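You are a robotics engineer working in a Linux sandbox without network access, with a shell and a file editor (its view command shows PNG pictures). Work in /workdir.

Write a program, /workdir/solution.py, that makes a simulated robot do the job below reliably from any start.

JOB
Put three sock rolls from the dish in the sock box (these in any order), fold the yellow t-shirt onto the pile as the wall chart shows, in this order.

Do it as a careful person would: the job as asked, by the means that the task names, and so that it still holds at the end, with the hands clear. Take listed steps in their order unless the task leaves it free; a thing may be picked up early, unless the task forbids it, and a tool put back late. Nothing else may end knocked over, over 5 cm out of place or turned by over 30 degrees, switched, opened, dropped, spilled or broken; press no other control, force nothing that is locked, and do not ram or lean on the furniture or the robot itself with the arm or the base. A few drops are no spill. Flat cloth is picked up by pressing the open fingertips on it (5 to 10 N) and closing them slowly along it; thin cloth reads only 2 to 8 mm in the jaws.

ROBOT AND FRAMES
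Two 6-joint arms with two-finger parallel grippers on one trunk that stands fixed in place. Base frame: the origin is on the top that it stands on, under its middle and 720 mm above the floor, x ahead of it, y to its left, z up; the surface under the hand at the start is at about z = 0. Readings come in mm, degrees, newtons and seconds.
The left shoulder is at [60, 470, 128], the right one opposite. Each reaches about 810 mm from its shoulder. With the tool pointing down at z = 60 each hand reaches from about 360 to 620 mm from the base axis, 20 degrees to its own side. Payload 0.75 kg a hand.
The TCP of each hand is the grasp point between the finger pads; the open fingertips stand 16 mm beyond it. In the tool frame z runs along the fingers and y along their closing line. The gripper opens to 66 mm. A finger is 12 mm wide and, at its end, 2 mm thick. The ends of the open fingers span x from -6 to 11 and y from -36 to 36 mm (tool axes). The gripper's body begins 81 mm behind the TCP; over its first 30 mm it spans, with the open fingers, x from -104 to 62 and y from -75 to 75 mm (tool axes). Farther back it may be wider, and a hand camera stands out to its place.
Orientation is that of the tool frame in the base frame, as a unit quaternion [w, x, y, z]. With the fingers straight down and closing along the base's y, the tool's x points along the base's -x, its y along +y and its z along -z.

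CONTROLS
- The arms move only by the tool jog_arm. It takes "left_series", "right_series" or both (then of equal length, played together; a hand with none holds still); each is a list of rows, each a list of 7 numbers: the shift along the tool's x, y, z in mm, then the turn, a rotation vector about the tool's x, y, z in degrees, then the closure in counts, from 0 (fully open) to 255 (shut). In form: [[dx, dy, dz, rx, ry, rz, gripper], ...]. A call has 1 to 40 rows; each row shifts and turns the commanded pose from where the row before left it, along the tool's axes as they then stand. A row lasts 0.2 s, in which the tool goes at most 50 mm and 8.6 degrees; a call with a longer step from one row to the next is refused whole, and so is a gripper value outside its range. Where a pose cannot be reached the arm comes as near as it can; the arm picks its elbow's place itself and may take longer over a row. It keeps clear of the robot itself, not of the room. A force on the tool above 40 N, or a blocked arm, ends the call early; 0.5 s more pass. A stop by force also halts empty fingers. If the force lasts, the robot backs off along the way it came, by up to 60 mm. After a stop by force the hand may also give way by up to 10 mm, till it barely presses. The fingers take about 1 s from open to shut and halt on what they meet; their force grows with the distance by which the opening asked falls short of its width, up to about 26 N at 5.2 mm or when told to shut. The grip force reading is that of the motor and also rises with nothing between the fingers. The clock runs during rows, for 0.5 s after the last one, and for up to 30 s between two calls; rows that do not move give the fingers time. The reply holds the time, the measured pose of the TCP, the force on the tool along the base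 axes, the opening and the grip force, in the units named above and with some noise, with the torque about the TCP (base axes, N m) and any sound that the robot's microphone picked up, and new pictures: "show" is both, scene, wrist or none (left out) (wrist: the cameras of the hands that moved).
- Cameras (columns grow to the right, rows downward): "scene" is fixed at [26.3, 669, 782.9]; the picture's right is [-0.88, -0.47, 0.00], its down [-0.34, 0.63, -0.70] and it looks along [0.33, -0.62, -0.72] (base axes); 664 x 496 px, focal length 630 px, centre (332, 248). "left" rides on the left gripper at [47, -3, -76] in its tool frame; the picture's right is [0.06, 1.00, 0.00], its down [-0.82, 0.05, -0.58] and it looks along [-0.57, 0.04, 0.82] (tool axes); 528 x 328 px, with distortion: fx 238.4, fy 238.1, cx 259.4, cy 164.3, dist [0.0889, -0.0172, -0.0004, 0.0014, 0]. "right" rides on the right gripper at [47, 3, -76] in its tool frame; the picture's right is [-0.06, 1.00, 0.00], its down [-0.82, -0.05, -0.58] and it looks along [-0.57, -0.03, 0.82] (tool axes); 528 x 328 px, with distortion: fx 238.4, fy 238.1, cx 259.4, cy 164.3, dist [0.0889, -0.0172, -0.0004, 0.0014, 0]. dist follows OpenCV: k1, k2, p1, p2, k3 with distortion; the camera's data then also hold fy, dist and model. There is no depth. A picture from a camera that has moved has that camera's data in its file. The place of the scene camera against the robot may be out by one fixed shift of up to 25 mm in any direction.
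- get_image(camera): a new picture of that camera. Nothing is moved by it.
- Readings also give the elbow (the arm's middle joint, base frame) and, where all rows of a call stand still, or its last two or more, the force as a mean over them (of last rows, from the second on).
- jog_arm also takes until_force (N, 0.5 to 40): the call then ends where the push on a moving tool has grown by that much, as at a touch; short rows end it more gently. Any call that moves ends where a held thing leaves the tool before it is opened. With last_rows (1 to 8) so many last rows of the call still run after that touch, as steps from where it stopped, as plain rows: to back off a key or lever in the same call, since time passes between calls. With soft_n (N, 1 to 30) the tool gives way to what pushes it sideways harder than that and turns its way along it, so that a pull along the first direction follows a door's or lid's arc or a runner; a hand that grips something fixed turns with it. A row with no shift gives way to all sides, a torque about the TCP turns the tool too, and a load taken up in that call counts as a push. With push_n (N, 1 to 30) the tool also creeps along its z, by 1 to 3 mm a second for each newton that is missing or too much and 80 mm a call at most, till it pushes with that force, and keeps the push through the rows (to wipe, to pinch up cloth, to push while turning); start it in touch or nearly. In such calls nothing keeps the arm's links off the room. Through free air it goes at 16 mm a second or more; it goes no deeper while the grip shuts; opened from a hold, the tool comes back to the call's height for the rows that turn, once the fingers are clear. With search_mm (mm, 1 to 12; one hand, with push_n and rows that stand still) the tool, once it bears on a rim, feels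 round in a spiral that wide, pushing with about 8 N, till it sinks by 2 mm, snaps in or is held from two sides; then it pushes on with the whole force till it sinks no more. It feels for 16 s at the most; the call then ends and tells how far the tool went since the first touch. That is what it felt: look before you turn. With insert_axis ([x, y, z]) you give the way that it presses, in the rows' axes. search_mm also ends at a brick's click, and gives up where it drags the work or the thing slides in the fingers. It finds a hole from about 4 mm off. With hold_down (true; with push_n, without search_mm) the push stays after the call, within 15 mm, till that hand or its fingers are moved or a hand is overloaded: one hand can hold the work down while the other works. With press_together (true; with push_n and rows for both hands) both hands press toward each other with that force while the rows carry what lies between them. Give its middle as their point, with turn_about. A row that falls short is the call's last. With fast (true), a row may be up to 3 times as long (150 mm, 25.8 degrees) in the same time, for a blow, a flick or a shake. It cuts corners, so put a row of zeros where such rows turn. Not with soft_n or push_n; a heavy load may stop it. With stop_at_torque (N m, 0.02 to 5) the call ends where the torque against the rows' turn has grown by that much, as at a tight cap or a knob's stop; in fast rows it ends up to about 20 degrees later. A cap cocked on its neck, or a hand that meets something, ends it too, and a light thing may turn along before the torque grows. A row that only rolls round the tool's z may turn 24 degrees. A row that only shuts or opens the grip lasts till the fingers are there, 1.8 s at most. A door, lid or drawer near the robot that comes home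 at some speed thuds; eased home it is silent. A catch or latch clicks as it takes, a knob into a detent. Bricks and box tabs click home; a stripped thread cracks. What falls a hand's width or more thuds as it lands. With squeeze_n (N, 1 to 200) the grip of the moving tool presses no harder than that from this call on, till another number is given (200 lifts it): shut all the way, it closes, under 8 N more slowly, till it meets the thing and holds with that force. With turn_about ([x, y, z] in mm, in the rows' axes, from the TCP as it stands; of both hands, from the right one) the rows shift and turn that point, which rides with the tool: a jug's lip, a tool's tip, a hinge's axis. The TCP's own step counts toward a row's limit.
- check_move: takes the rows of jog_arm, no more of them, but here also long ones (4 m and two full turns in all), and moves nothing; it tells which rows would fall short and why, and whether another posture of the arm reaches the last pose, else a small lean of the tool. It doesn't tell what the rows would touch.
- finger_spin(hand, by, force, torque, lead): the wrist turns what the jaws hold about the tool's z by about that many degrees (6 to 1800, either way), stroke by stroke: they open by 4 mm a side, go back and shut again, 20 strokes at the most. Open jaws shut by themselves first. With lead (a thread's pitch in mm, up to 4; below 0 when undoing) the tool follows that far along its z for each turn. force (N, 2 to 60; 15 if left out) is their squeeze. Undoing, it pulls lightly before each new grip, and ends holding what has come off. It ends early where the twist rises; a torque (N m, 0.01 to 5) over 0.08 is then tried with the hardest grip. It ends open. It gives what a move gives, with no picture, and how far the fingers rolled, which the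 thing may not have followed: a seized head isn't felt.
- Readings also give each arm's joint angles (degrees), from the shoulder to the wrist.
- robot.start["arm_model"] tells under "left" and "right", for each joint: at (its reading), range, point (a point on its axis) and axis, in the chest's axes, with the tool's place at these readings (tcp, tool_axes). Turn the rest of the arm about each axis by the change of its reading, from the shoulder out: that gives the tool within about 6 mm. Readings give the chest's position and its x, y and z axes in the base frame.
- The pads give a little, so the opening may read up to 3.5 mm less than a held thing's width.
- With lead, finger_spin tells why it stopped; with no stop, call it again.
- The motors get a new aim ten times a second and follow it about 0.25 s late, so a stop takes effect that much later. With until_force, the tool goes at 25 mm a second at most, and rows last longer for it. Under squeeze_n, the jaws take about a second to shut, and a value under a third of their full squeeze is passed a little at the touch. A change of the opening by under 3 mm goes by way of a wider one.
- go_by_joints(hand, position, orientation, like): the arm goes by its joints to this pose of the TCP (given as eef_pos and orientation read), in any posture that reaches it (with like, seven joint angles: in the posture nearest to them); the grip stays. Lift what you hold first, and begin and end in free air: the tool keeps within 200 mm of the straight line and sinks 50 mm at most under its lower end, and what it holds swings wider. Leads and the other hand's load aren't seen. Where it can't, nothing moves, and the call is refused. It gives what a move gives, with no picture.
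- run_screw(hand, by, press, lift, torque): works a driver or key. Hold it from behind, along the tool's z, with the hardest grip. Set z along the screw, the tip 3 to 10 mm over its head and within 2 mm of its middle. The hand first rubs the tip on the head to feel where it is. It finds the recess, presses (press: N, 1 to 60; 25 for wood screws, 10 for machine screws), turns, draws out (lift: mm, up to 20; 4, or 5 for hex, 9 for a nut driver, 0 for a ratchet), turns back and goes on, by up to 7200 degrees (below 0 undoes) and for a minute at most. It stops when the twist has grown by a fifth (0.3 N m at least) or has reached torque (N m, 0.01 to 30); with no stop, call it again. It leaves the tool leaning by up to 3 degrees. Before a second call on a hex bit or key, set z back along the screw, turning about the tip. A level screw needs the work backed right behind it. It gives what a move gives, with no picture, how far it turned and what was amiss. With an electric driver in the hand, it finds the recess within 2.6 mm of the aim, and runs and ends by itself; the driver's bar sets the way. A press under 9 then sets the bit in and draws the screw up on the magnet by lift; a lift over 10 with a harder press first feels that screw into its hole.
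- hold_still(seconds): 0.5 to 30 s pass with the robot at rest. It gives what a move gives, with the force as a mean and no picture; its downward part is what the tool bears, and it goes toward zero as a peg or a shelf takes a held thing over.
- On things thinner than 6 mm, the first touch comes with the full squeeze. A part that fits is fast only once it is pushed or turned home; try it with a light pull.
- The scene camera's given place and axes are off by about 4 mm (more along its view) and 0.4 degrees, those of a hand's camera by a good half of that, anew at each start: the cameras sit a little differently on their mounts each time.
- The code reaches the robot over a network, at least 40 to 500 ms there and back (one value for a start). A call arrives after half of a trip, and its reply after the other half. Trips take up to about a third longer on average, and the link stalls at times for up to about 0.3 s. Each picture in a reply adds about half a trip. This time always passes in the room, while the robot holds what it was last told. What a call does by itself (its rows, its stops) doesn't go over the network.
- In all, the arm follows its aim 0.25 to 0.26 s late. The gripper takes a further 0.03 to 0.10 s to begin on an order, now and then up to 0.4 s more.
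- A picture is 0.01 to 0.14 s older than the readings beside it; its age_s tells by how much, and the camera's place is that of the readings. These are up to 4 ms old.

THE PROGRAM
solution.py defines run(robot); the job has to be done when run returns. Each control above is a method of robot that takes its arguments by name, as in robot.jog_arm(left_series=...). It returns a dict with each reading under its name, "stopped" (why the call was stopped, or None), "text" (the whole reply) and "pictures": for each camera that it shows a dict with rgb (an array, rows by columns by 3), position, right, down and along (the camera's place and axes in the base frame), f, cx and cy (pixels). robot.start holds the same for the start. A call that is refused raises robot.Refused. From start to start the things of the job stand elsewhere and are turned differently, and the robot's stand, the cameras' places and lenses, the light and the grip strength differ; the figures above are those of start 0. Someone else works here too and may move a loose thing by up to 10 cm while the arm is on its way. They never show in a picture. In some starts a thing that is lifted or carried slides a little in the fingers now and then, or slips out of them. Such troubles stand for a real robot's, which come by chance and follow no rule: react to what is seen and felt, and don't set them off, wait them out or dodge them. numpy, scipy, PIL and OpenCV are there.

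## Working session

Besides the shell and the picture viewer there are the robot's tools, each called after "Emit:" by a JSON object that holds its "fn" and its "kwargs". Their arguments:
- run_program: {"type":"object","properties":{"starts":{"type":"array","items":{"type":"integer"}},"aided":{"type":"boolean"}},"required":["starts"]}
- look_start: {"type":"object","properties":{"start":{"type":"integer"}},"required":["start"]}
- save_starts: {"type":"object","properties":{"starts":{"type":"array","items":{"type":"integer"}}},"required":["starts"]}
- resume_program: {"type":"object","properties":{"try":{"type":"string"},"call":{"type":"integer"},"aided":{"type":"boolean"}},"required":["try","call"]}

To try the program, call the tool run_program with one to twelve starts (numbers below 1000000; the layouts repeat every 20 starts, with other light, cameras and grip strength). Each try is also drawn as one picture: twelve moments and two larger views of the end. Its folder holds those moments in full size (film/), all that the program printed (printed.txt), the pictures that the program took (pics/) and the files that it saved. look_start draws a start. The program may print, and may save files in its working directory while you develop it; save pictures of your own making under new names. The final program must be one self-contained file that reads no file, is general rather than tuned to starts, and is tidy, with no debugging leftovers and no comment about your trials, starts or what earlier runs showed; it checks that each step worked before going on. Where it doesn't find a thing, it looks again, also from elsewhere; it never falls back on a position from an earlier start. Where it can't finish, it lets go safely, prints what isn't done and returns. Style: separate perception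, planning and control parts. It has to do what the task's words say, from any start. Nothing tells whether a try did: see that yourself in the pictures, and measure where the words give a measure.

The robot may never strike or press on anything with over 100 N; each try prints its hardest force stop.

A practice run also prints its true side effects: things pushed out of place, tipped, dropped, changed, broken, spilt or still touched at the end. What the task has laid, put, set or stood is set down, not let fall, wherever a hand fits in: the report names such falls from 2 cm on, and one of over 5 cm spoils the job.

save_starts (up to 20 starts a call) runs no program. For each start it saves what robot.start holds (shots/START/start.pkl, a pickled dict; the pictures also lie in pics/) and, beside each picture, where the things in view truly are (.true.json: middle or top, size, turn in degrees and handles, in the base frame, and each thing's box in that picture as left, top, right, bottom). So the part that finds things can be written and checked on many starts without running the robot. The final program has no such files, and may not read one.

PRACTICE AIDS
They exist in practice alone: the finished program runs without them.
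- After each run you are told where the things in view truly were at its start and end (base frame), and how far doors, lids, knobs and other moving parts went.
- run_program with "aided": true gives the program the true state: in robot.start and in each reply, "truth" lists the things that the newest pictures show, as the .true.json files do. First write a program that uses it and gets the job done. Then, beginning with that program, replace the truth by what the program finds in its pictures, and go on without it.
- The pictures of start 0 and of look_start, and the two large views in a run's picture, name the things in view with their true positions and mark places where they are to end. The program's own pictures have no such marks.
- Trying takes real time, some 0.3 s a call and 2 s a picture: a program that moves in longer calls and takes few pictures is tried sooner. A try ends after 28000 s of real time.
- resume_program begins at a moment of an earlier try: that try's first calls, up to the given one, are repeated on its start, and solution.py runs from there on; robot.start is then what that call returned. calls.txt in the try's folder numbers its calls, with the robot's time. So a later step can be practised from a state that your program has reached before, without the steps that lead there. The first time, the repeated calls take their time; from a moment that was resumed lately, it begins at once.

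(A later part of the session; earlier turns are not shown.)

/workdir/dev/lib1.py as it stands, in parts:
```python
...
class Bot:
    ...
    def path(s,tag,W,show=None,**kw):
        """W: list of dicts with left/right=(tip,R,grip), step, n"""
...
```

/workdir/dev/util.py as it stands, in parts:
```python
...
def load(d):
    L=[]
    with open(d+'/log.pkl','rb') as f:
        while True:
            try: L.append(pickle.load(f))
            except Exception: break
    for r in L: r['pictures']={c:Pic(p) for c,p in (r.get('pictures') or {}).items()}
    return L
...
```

View /workdir/tmp/m.png

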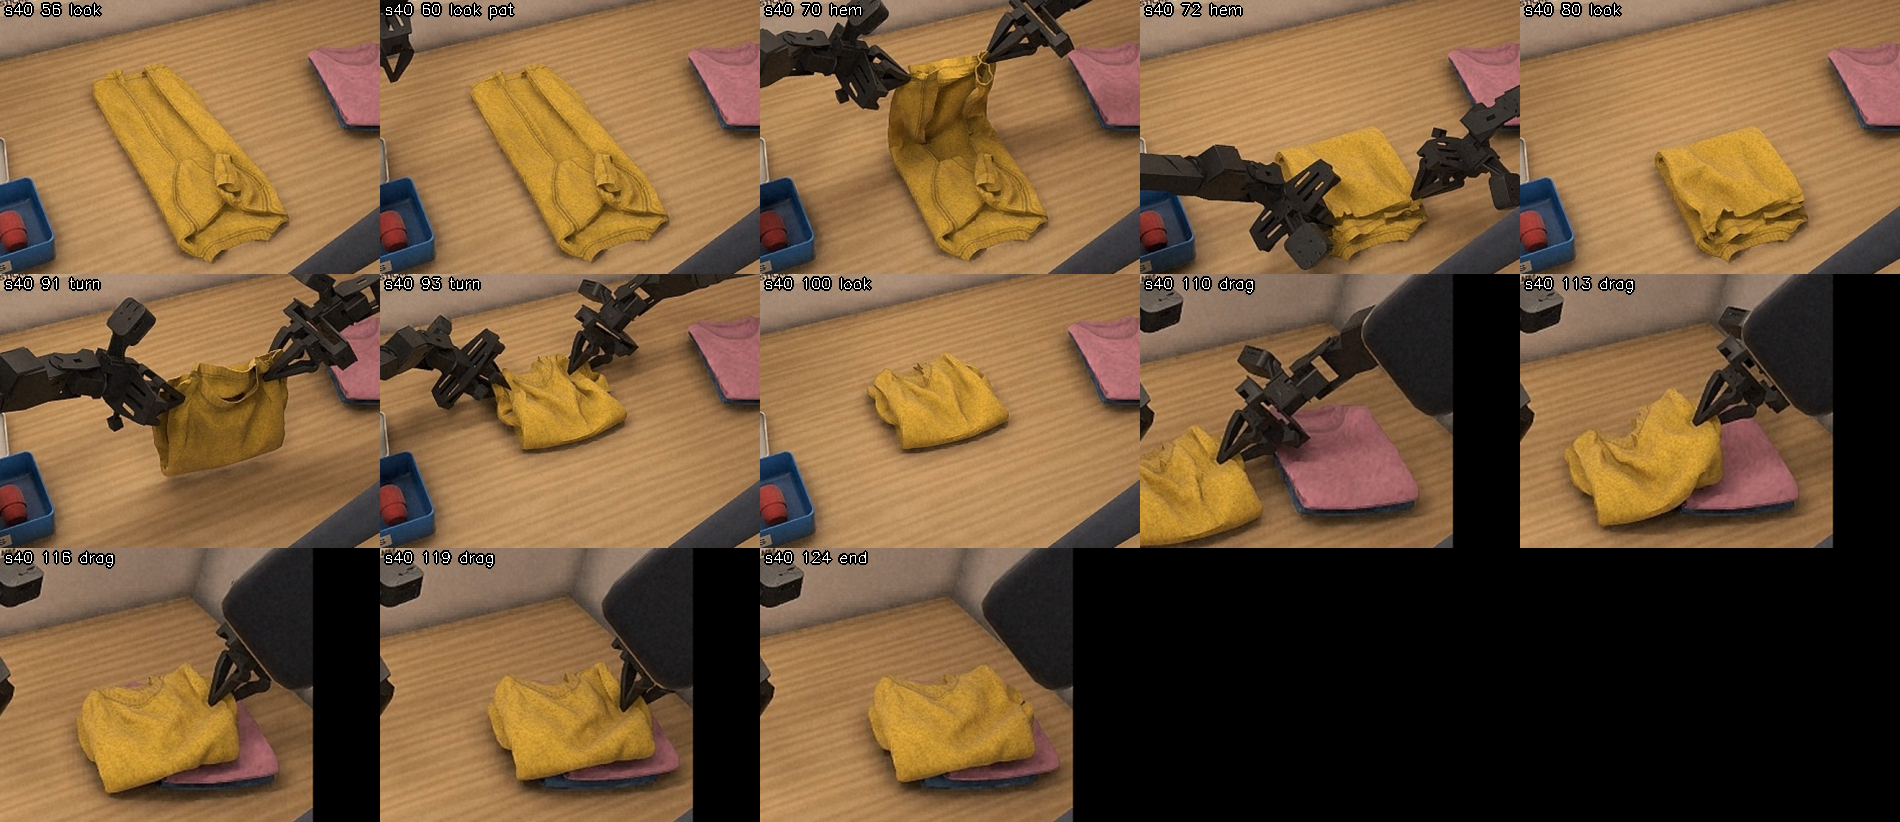

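```bash
cd /workdir && python3 - <<'E'
import sys; sys.path.insert(0,'/workdir/dev')
from util import *
L=load('runs/010_start40')
for r in L:
    if r['n']>=78 and 'snap' in r['tag']:
        print(r['n'],r['tag'],[(t['name'][7:11],t['centre'],t.get('top_z')) for t in r.get('truth',[]) if 'shirt' in t['name']])
print([t for t in L[-2]['truth'] if 'shirt' in t['name']][:2])
E
python3 dev/show.py '010*' 4 0.9 'left:(drag|result) img' 'pile:result img' 'zoomp:snap end' 'crop:^(93|100) '
```

```text
80 snap look [('ello', [270.0, -85.0, 15.0], 51.0)]
91 snap turn [('ello', [253.0, -86.0, 123.0], 237.0), ('pink', [382.0, -460.0, 31.0], None), ('blue', [389.0, -473.0, 10.0], None)]
93 snap turn [('ello', [402.0, -79.0, 20.0], 60.0), ('pink', [382.0, -460.0, 31.0], None), ('blue', [389.0, -473.0, 10.0], None)]
100 snap look [('ello', [405.0, -83.0, 18.0], 53.0)]
110 snap drag [('ello', [399.0, -214.0, 23.0], 61.0), ('pink', [382.0, -460.0, 31.0], None), ('blue', [389.0, -473.0, 10.0], None)]
113 snap drag [('ello', [381.0, -347.0, 48.0], 115.0), ('pink', [382.0, -460.0, 31.0], None), ('blue', [389.0, -473.0, 10.0], None)]
116 snap drag [('ello', [377.0, -392.0, 50.0], 98.0), ('pink', [382.0, -461.0, 31.0], None), ('blue', [389.0, -473.0, 10.0], None)]
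119 snap drag [('ello', [369.0, -443.0, 53.0], 90.0), ('pink', [378.0, -491.0, 31.0], None), ('blue', [389.0, -479.0, 10.0], None)]
124 snap end [('ello', [369.0, -443.0, 53.0], 84.0), ('pink', [378.0, -491.0, 31.0], None), ('blue', [389.0, -479.0, 10.0], None)]
[{'name': 'small yellow t-shirt', 'centre': [369.0, -443.0, 53.0], 'corners': [[321.0, -334.0, 18.0], [272.0, -506.0, 54.0], [419.0, -560.0, 44.0], [478.0, -386.0, 46.0]], 'top_z': 84.0, 'own_corners': [[468.0, -411.0, 24.0], [421.0, -535.0, 62.0], [386.0, -467.0, 55.0], [358.0, -465.0, 69.0]], 'lies_open': 0.26, 'neck': [466.0, -449.0, 44.0]}, {'name': 'folded pink t-shirt', 'centre': [378.0, -491.0, 31.0], 'size': [189.0, 229.0, 21.0], 'yaw': -101.0, 'tilt': 0, 'foot_top_z': [21.0, 42.0]}]
10
```

View /workdir/tmp/m.png

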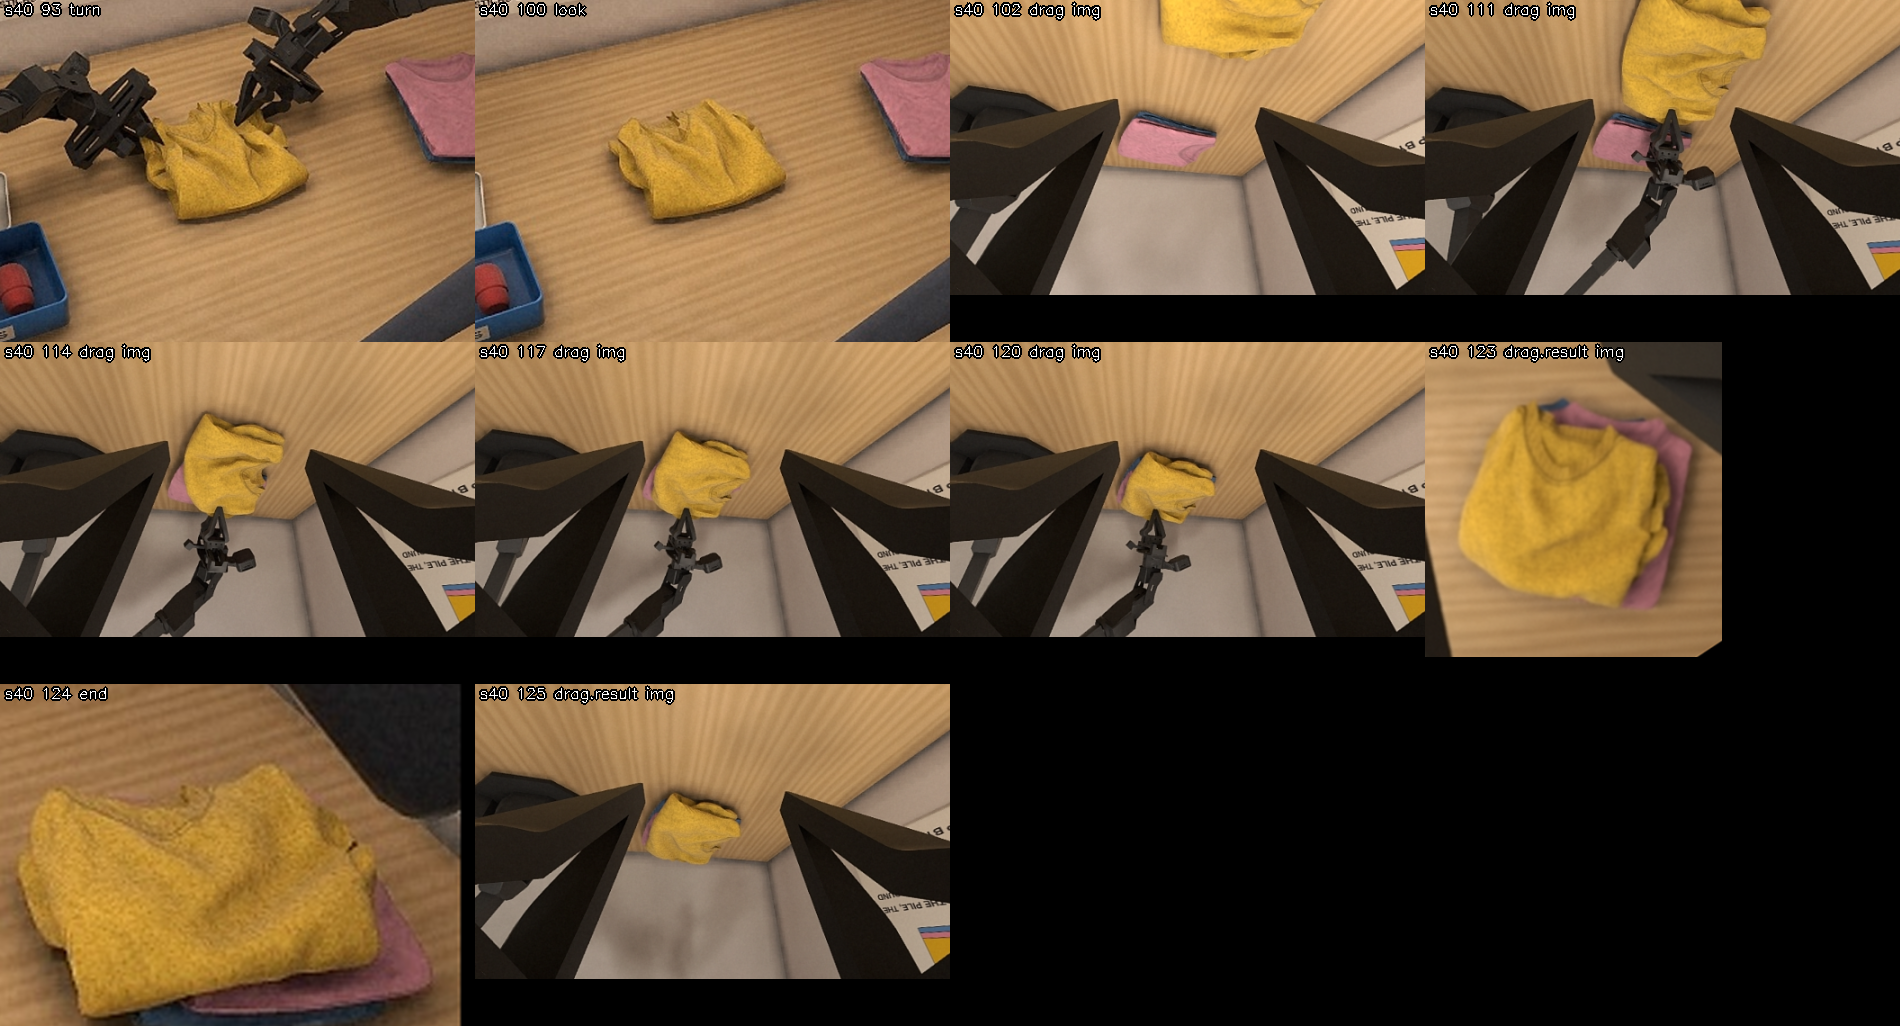

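```bash
cd /workdir && ls && wc -l src/*.py dev/*.py && cat build.sh && ls runs | tail -50
```

```text
build.sh
dev
pics
runs
shots
solution.py
src
start0
tmp
   13 src/00_head.py
  132 src/10_geometry.py
  324 src/20_perception.py
  107 src/30_planning.py
  234 src/40_control.py
  185 src/50_job.py
   50 dev/fake.py
   23 dev/fold1.py
   37 dev/fold2.py
   18 dev/kin.py
   43 dev/lib0.py
  110 dev/lib1.py
   12 dev/mont.py
   51 dev/proxy.py
    5 dev/r1.py
    8 dev/res.py
   22 dev/show.py
   49 dev/util.py
   16 dev/widths.py
   78 dev/x1.py
   87 dev/x2.py
    1 dev/x_none.py
   12 dev/x_survey.py
 1617 total
#!/bin/bash
# build.sh [dev files...]  (no args: final)
cd /workdir
python3 - "$@" <<'P'
import sys,glob,re
parts=[open(f).read().strip('\n') for f in sorted(glob.glob('src/*.py'))]
if len(sys.argv)>1: parts+=[open(f).read().strip('\n') for f in sys.argv[1:] if f!='dev']+[open('dev/proxy.py').read()]
t='\n\n\n'.join(parts).rstrip('\n')+'\n'
if len(sys.argv)==1: t=''.join(l for l in t.splitlines(True) if not l.rstrip().endswith('#DEV'))
open('solution.py','w').write(t); compile(t,'solution.py','exec'); print('built',t.count('\n'),'lines')
P
002_start4
002_start5
003_start1
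003_start13
003_start2
003_start3
003_start6
003_start8
004_start1
004_start2
004_start3
004_start7
005_start2
006_start2
007_start20
007_start21
007_start22
007_start23
007_start24
007_start25
007_start26
007_start27
007_start28
007_start29
007_start30
007_start31
008_start40
008_start41
008_start42
008_start43
008_start44
008_start45
008_start46
008_start47
008_start48
008_start49
008_start50
008_start51
009_start40
010_start40
```

```bash
cd /workdir && cat src/00_head.py src/10_geometry.py
```

```text
"""Put the sock rolls in their box, then fold the yellow t-shirt onto the pile.

Lengths are in mm, angles in degrees, forces in newtons, places in the base frame.
"""
import re
from collections import namedtuple
from itertools import combinations

import cv2
import numpy as np
from scipy.optimize import least_squares, minimize
from scipy.spatial import cKDTree
from scipy.spatial.transform import Rotation
# ---------------------------------------------------------------------------
# Geometry
# ---------------------------------------------------------------------------

UP = np.array([0.0, 0.0, 1.0])
TIP = np.array([2.5, 0.0, 16.0])  # middle of the fingertips from the TCP, tool axes

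Pose = namedtuple("Pose", "tip axes")


def turn(x=0.0, y=0.0, z=0.0):
    """Rotation matrix of a rotation vector in degrees."""
    return cv2.Rodrigues(np.radians([x, y, z]).astype(float))[0]


def turn_between(first, second):
    """Rotation vector in degrees, in the first frame's axes, that leads to the second."""
    return Rotation.from_matrix(first.T @ second).as_rotvec(degrees=True)


def length(vector):
    return float(np.linalg.norm(vector))


def unit(vector):
    return vector / max(length(vector), 1e-9)


def heading(vector):
    return float(np.degrees(np.arctan2(vector[1], vector[0])))


def direction(angle):
    return np.array([np.cos(np.radians(angle)), np.sin(np.radians(angle)), 0.0])


def wrap(angle, period=360.0):
    return (angle + period / 2) % period - period / 2


def at_height(point, z=0.0):
    return np.array([point[0], point[1], z], float)


def attitude_of(pose):
    """Yaw, pitch and lean of a pose, as Arm.pose takes them."""
    ahead, sideways, fingers = (pose.axes * [-1, 1, 1]).T
    return heading(ahead), np.degrees(np.arcsin(ahead[2])), heading([-fingers[2], sideways[2]])


class Frame:
    """A level frame on the table: 'along' points at its yaw, 'across' to the left of that."""

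    def __init__(self, origin, yaw):
        self.origin, self.yaw = at_height(origin), wrap(yaw)
        self.along, self.across = direction(yaw), direction(yaw + 90)

    def point(self, along, across=0.0, z=0.0):
        return self.origin + along * self.along + across * self.across + z * UP

    def local(self, points):
        """The along and across coordinates of base-frame points."""
        offset = np.asarray(points)[..., :2] - self.origin[:2]
        return offset @ self.along[:2], offset @ self.across[:2]


class Arm:
    """Kinematics of one arm. Joints: base, shoulder, elbow, forearm roll, wrist, tool roll."""

    UPPER, FORE, HAND, SLANT = 305.94, 300.0, 199.8, 11.31
    REACH = 590.0  # shoulder to wrist, short of a straight elbow
    ELBOW_ROOM = 80.0  # how far the elbow may stand outside its shoulder
    BODY = np.array([[x, y, -97.0] for x in (-104, 62) for y in (-75, 75)])
    TILTS = np.array([(p, l) for p in range(-40, 81) for l in range(-50, 51, 2)], float)
    TILTED = Rotation.from_euler("YX", TILTS * [-1, 1], degrees=True).as_matrix() * [-1, 1, -1]

    def __init__(self, side):
        self.side = side
        self.shoulder = np.array([60.0, 470.0 * side, 128.0])
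        self.offsets = np.zeros(6)  # true joint angles less their readings
        self.camera_error = np.zeros(6)  # the camera's turn and shift on its mount
        self.table_tint = np.zeros(2)  # how this arm's camera sees the table's colour

    def forward(self, q):
        base = turn(z=q[0])
        elbow = self.shoulder + self.UPPER * (base @ turn(y=q[1] + self.SLANT))[:, 2]
        forearm = base @ turn(y=q[1] + q[2])
        axes = forearm @ turn(z=q[3]) @ turn(y=q[4]) @ turn(z=q[5])
        return Pose(elbow + self.FORE * forearm[:, 2] + axes @ (TIP + self.HAND * UP), axes)

    def inverse(self, pose):
        """The joint angles for a pose; with many tool axes, an array for each joint."""
        x, y, z = (pose.tip - pose.axes @ (TIP + self.HAND * UP) - self.shoulder).T
        span, excess = np.sqrt(x * x + y * y + z * z), self.UPPER ** 2 - self.FORE ** 2
        upper = np.arccos(np.clip((span ** 2 + excess) / (2 * self.UPPER * span), -1, 1))
        fore = np.arccos(np.clip((span ** 2 - excess) / (2 * self.FORE * span), -1, 1))
        base, slope = np.arctan2(y, x), np.arctan2(np.hypot(x, y), z) + fore
        forearm = Rotation.from_euler("ZY", np.stack([base, slope], -1)).as_matrix()
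        hand = np.einsum("...ki,...kj->ij...", forearm, pose.axes)
        slant = np.radians(self.SLANT)
        return np.degrees([base, slope - fore - upper - slant, upper + fore + slant,
                           np.arctan2(hand[1, 2], hand[0, 2]), np.arccos(np.clip(hand[2, 2], -1, 1)),
                           np.arctan2(hand[2, 1], -hand[2, 0])])

    def pose(self, tip, yaw, pitch=0.0, lean=0.0):
        """The pose at this fingertip place whose tilt is nearest to the one asked and in reach.

        The jaws close across the yaw. Pitch points the fingers toward the yaw and keeps both
        tips level; lean points them to the left of it.
        """
        axes = turn(z=yaw) @ self.TILTED
        base, shoulder, elbow, twist, bend, roll = self.inverse(Pose(tip, axes))
        wrist = tip - axes @ (TIP + self.HAND * UP) - self.shoulder
        elbow_radius = self.UPPER * np.sin(np.radians(shoulder + self.SLANT))
        lowest = tip[2] + (axes[:, 2] @ self.BODY.T).min(1)
        faults = [np.linalg.norm(wrist, axis=1) - self.REACH, 110 - np.hypot(*wrist.T[:2]),
                  shoulder - 66, elbow - 170, bend - 120, 18 - bend, np.abs(twist) - 150,
                  np.abs(wrap(twist + roll) - twist) - 166, 25 - lowest,
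                  self.side * elbow_radius * np.sin(np.radians(base)) - self.ELBOW_ROOM]
        cost = (self.TILTS - [pitch, lean]) ** 2 @ [1, 3] + 1e3 * np.maximum(faults, 0).sum(0)
        return Pose(np.array(tip, float), axes[cost.argmin()])

    def azimuth(self, point):
        return heading(point[:2] - self.shoulder[:2])

    def easy_yaw(self, point, yaw):
        """Of the two yaws with this closing line, the one that faces away from the shoulder."""
        return self.azimuth(point) + wrap(yaw - self.azimuth(point), 180)

    def mirrored(self, q):
        """This arm's version of a posture of the left arm."""
        return np.array(q, float) * [self.side, 1, 1, self.side, 1, self.side]
```

```bash
cd /workdir && cat src/20_perception.py
```

```text
# ---------------------------------------------------------------------------
# Perception: pictures and calibration
# ---------------------------------------------------------------------------

# A finger's corners in tool axes, y counted outward from its pad.
FINGER = np.array([[-7, -1.5, 17], [12, -1.5, 17], [-7, 4, 17], [12, 4, 17],
                   [-40, 10, -58], [31, 6, -58], [-40, 40, -58], [31, 30, -58]], float)


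def disc(radius):
    return cv2.getStructuringElement(cv2.MORPH_ELLIPSE, (2 * radius + 1,) * 2)


def opened(mask, radius):
    return cv2.morphologyEx(mask.astype(np.uint8), cv2.MORPH_OPEN, disc(radius)) > 0


def grown(mask, radius):
    return cv2.dilate(mask.astype(np.uint8), disc(radius)) > 0


def blobs(mask, least):
    """The connected parts of a mask with at least so many cells, largest first."""
    _, labels, stats, _ = cv2.connectedComponentsWithStats(mask.astype(np.uint8))
    sizes = stats[:, cv2.CC_STAT_AREA]
    return [labels == k for k in np.argsort(-sizes) if k > 0 and sizes[k] >= least]


class View:
    """A hand camera's picture, placed by the arm's calibrated joints."""

    def __init__(self, picture, arm, joints, gap):
        self.rgb, self.arm, self.joints = np.asarray(picture["rgb"]), arm, joints
        self.lens = np.array([[picture["f"], 0, picture["cx"]], [0, picture["fy"], picture["cy"]],
                              [0, 0, 1]], float)
        self.distortion = np.array(picture["dist"], float)
        tool = arm.forward(joints)
        self.mount = Pose(tool.axes.T @ (picture["position"] - tool.tip),
                          tool.axes.T @ np.array([picture[k] for k in ("right", "down", "along")]).T)
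        self.clear = self._clear_of_fingers(gap)

    def camera(self):
        tool = self.arm.forward(self.joints + self.arm.offsets)
        twist, shift = self.arm.camera_error.reshape(2, 3)
        return tool.tip + tool.axes @ (self.mount.tip + shift), tool.axes @ self.mount.axes @ turn(*twist)

    def _pixels(self, seen):
        """Pixels of points given in the camera's axes."""
        flat = seen[..., :2] / np.maximum(seen[..., 2:], 1.0)
        r2 = np.minimum((flat * flat).sum(-1, keepdims=True), 3.0)
        flat = flat * (1 + self.distortion[0] * r2 + self.distortion[1] * r2 * r2)
        return flat * self.lens.diagonal()[:2] + self.lens[:2, 2]

    def _clear_of_fingers(self, gap):
        clear = np.pad(np.ones(np.subtract(self.rgb.shape[:2], 2), np.uint8), 1)
        for side in (1, -1):
            corners = (FINGER + [0, gap / 2, 0]) * [1, side, 1] - TIP
            pixels = self._pixels((corners - self.mount.tip) @ self.mount.axes)
            cv2.fillConvexPoly(clear, cv2.convexHull(pixels.astype(np.int32)), 0)
        return clear > 0

    def project(self, points):
        origin, axes = self.camera()
        return self._pixels((points - origin) @ axes)

    def bearings(self, pixels):
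        """Unit rays through pixels, in the camera's axes."""
        flat = cv2.undistortPoints(np.reshape(pixels, (-1, 1, 2)).astype(float), self.lens, self.distortion)
        rays = np.c_[flat[:, 0], np.ones(len(flat))]
        return rays / np.linalg.norm(rays, axis=1, keepdims=True)

    def tints(self):
        """The log ratios red to green and green to blue, which shadows hardly change."""
        return -np.diff(np.log(cv2.GaussianBlur(self.rgb.astype(np.float32), (0, 0), 0.8) + 6))

    def robot_parts(self):
        """Pixels that show the fingers or something else dark and grey."""
        red, yellow = np.moveaxis(self.tints(), 2, 0)
        dark = (self.rgb.max(2) < 62) & (np.abs(red - 0.1) < 0.22) & (np.abs(yellow - 0.1) < 0.25)
        return ~self.clear | opened(dark, 3)

    def sample(self, image, points):
        """The image's values where the points of a two-dimensional array appear; 0 outside."""
        pixels = np.clip(self.project(points), -9, 9999).astype(np.float32)
        return cv2.remap(image.astype(np.float32), pixels[..., 0], pixels[..., 1], cv2.INTER_LINEAR)


def common_rays(views):
    """Pairs of rays to the same spot from two views, as view indices and bearings."""
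    sift, matcher = cv2.SIFT_create(nfeatures=900, contrastThreshold=0.02), cv2.BFMatcher()
    features = {}
    for index, view in enumerate(views):
        usable = ~grown(view.robot_parts(), 5)
        points, marks = sift.detectAndCompute(view.rgb[..., 1].copy(), usable.astype(np.uint8))
        if len(points) > 1:
            features[index] = view.bearings([p.pt for p in points]), np.sqrt(marks)
    pairs = []
    for i, j in combinations(features, 2):
        for best, second in matcher.knnMatch(features[i][1], features[j][1], k=2):
            if best.distance < 0.75 * second.distance:
                pairs.append((i, j, features[i][0][best.queryIdx], features[j][0][best.trainIdx]))
    return [np.array(column) for column in zip(*pairs)]


def calibrate(views, arms):
    """Set the joint and camera errors at which the rays to common spots meet; tell how many do."""
    first, second, bearings_a, bearings_b = common_rays(views)
    likely = np.tile([0.8, 0.4, 0.4, 2.0, 1.5, 2.5] + [0.15] * 3 + [1.5] * 3, len(arms))

    def misses(errors):
        for arm, part in zip(arms, errors.reshape(-1, 2, 6)):
            arm.offsets, arm.camera_error = part
        origins, axes = map(np.array, zip(*(view.camera() for view in views)))
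        a = np.einsum("nij,nj->ni", axes[first], bearings_a)
        b = np.einsum("nij,nj->ni", axes[second], bearings_b)
        base = origins[second] - origins[first]
        plane_a, plane_b = np.cross(base, a), np.cross(base, b)
        return np.degrees((plane_a * b).sum(1) / np.sqrt((plane_a ** 2 + plane_b ** 2).sum(1) + 1))

    errors = np.zeros(len(likely))
    for slack in (4.0, 2.0, 1.0, 0.5, 0.3, 0.2, 0.2, 0.2):
        excess = (misses(errors) / slack) ** 2
        weights = 1 / (slack * np.sqrt((1 + excess) * (1 + excess / 4)))
        errors = least_squares(lambda x: np.r_[weights * misses(x), x / likely], errors,
                               x_scale=likely, max_nfev=4).x
    return int((np.abs(misses(errors)) < 0.3).sum())


# ---------------------------------------------------------------------------
# Perception: things on the table
# ---------------------------------------------------------------------------

CELL = 2.0
GRID = np.stack(np.meshgrid(np.arange(-60, 690, CELL), np.arange(-640, 590, CELL), 0.0,
                            indexing="ij"), -1)[:, :, 0]

# Positive where a pixel's tints, less the table's, are those of the colour.
COLOURS = {
    "yellow": lambda red, yellow: yellow - 0.27,
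    "red": lambda red, yellow: np.minimum(red - 0.36, -yellow),
    "pink": lambda red, yellow: np.minimum(red - 0.05, -yellow - 0.22),
    "blue": lambda red, yellow: -red - 0.36,
}
SOCK_AREA, BOX_RIM, PILE_TOP = 2500.0, 55.0, 42.0

# Half of the spread shirt's outline without the sleeve, from the middle of the hem.
HALF_WIDTH, SHIRT_LENGTH = 156.0, 428.0
HEM_END = [(0, 0), (0, HALF_WIDTH), (110, HALF_WIDTH)]
FLANK = [(110, HALF_WIDTH), (210, HALF_WIDTH)]
COLLAR_END = [(415, 0), (SHIRT_LENGTH, 55), (398, 120)]

Block = namedtuple("Block", "frame length width")


def learn_table_tint(views, arm):
    samples = []
    for view in (view for view in views if view.arm is arm):
        spots = GRID[80:350:4, 50:570:4]
        samples.append(view.sample(view.tints(), spots)[view.sample(view.clear, spots) > 0.99])
    arm.table_tint = np.median(np.concatenate(samples), axis=0)


def top_view(view, colour, z=0.0):
    """On the table's grid at a height: 1 where the colour shows, -1 where another, 0 unseen."""
    score = COLOURS[colour](*np.moveaxis(view.tints() - view.arm.table_tint, 2, 0))
    layers = view.sample(np.dstack([score, ~grown(view.robot_parts(), 1)]), GRID + z * UP)
    return (np.sign(layers[..., 0]) * (layers[..., 1] > 0.99)).astype(np.int8)


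def outline_points(*polylines):
    """Evenly spaced (along, across) points on half outlines and on their mirror images."""
    legs = [np.linspace(a, b, int(length(np.subtract(b, a)) / 10), endpoint=False)
            for line in polylines for a, b in zip(line, line[1:])]
    return np.concatenate(legs + [leg * [1, -1] for leg in legs])


class Patch:
    """A connected area on the table's grid."""

    def __init__(self, mask):
        self.mask = mask
        self.area, self.centre = mask.sum() * CELL ** 2, GRID[mask].mean(0)
        contours, _ = cv2.findContours(mask.astype(np.uint8), cv2.RETR_EXTERNAL, cv2.CHAIN_APPROX_NONE)
        self.contour = max(contours, key=len)
        self.rim = tuple(self.contour[:, 0, ::-1].T)
        self.outline = GRID[self.rim]

    def corners(self):
        hull = cv2.approxPolyDP(cv2.convexHull(self.contour), 5 / CELL, True)
        return GRID[tuple(hull[:, 0, ::-1].T)]

    def extreme(self, toward, near=None, within=np.inf):
        """The outline's farthest point in a direction, optionally only of those near a place."""
        points = self.outline
        if near is not None:
            distances = np.linalg.norm(points - at_height(near), axis=1)
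            points = points[distances <= max(within, distances.min() + 5)]
        return points[points @ toward >= (points @ toward).max() - 1.5].mean(0)

    def exit(self, start, toward):
        """Where a line through a point, followed in a direction, last leaves the patch."""
        line = Frame(start, heading(toward))
        along, across = line.local(self.outline)
        return line.point(along[np.abs(across) <= np.abs(across).min() + 3].max())

    def fit(self, frame, template):
        """The frame near the given one that lays the template on the outline, and the gaps."""
        tree = cKDTree(self.outline)

        def gaps(x):
            moved = Frame(x, x[2])
            return tree.query(moved.origin + template @ [moved.along, moved.across])[0]

        x = minimize(lambda x: np.log1p((gaps(x) / 6) ** 2).mean(), [*frame.origin[:2], frame.yaw],
                     method="Nelder-Mead", options={"xatol": 0.1, "initial_simplex": np.add(
                         [*frame.origin[:2], frame.yaw], np.eye(4, 3) * [8, 8, 2])}).x
        return Frame(x, x[2]), gaps(x)


def largest_patch(mask, least_area):
    parts = blobs(opened(mask, 1), least_area / CELL ** 2)
    return Patch(parts[0]) if parts else None


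def find_block(view, colour, low, high):
    """The rectangle round a coloured thing that reaches from one height to another."""
    seen = top_view(view, colour, high)
    patch = largest_patch(seen > 0, 14000)
    if patch is None:
        return None
    upper = patch.outline[~grown(seen == 0, 2)[patch.rim]]
    if len(upper) < 0.85 * len(patch.outline):
        return None
    origin = view.camera()[0]
    lower = origin + (upper - origin) * (origin[2] - low) / (origin[2] - high)

    def reaches(yaw):
        """How far the outline's rays are sure to be from the middle, toward the four sides."""
        sides = np.array([direction(yaw + angle) for angle in (0, 90, 180, 270)]).T
        return np.minimum((upper - patch.centre) @ sides, (lower - patch.centre) @ sides)

    yaw = cv2.minAreaRect(patch.outline[:, :2].astype(np.float32))[2]
    yaw = least_squares(lambda x: (reaches(x[0]) - x[1:]).max(1),
                        [yaw, *np.percentile(reaches(yaw), 92, axis=0)], loss="cauchy", f_scale=2).x[0]
    front, left, back, right = np.percentile(reaches(yaw), 97, axis=0)
    middle = Frame(patch.centre, yaw).point((front - back) / 2, (left - right) / 2)
    if front + back > left + right:
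        return Block(Frame(middle, yaw), front + back, left + right)
    return Block(Frame(middle, yaw + 90), left + right, front + back)


def find_box(view):
    return find_block(view, "blue", 0.0, BOX_RIM)


def find_socks(view):
    """A frame for each sock roll that is seen whole, along its length."""
    seen, socks = top_view(view, "red", 22.0), []
    unseen = grown(seen == 0, 1)
    for blob in blobs(opened(seen > 0, 2), 0.5 * SOCK_AREA / CELL ** 2):
        points = GRID[blob]
        ray = unit(view.camera()[0] - points.mean(0))
        count = max(1, round(len(points) * CELL ** 2 * ray[2] / SOCK_AREA))
        if count > 3 or unseen[blob].sum() > 12:
            continue
        _, labels, _ = cv2.kmeans(points.astype(np.float32), count, None,
                                  (cv2.TERM_CRITERIA_MAX_ITER, 20, 0), 4, cv2.KMEANS_PP_CENTERS)
        for part in (points[labels[:, 0] == k] for k in range(count)):
            slant = ray[:2] / ray[2] * 9.0  # the roll's height smears it along the line of sight
            spread = np.cov(part[:, :2].T) - np.outer(slant, slant)
            socks.append(Frame(part.mean(0), heading(np.linalg.eigh(spread)[1][:, 1])))
    return socks


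def collar_first(view, colour, block, z):
    """The block turned so that it points at the end where the shoulders slope off."""
    along, across = block.frame.local(GRID)
    ends = (np.abs(np.abs(along) - block.length / 2 + 10) < 10) & (np.abs(across) < block.width / 2)
    bare = ends & (top_view(view, colour, z) < 0)
    if bare[along > 0].sum() >= bare[along < 0].sum():
        return block
    return block._replace(frame=Frame(block.frame.origin, block.frame.yaw + 180))


def find_pile(view):
    pile = find_block(view, "pink", PILE_TOP - 16, PILE_TOP - 5)
    return pile and collar_first(view, "pink", pile, PILE_TOP - 8)


def find_cloth(views, z=4.0):
    """The shirt's footprint: where some view shows yellow and none shows anything else."""
    seen = np.array([top_view(view, "yellow", z) for view in views])
    return largest_patch((seen.max(0) > 0) & (seen.min(0) >= 0), 6000)


def refine_cloth(cloth, view, z=4.0):
    """The footprint with what a view from close by shows of it put in."""
    seen = top_view(view, "yellow", z)
    near = np.linalg.norm(GRID - at_height(view.camera()[0]), axis=2) < 150
    return largest_patch(np.where(near & (seen != 0), seen > 0, cloth.mask), 6000) or cloth


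def find_hems(cloth):
    """Frames at the cloth's square ends of the hem's width, pointing into it; the best first."""
    found = []
    for a, b in combinations(cloth.corners(), 2):
        if abs(length(b - a) - 2 * HALF_WIDTH) < 50:
            frame = Frame((a + b) / 2, heading(b - a) + 90)
            frame = Frame(frame.origin, frame.yaw + 180 * (frame.local(cloth.centre)[0] < 0))
            if frame.local(cloth.outline)[0].min() > -45:
                frame, gaps = cloth.fit(frame, outline_points(HEM_END))
                found.append((gaps.mean(), frame))
    log("hems", [(round(m, 1), f.origin, round(f.yaw)) for m, f in found])  #DEV
    return [frame for misfit, frame in sorted(found, key=lambda entry: entry[0]) if misfit < 8]


def find_spread_shirt(cloth, hems):
    """The frame from the hem's middle toward the collar, if the body lies flat."""
    for hem in hems:
        frame, gaps = cloth.fit(hem, outline_points(HEM_END, FLANK, COLLAR_END))
        log("body", frame.origin, round(frame.yaw, 1), gaps.mean().round(1), gaps.max().round(1), cloth.area)  #DEV
        if gaps.mean() < 5 and np.percentile(gaps, 95) < 15:
            return frame
    return None
```

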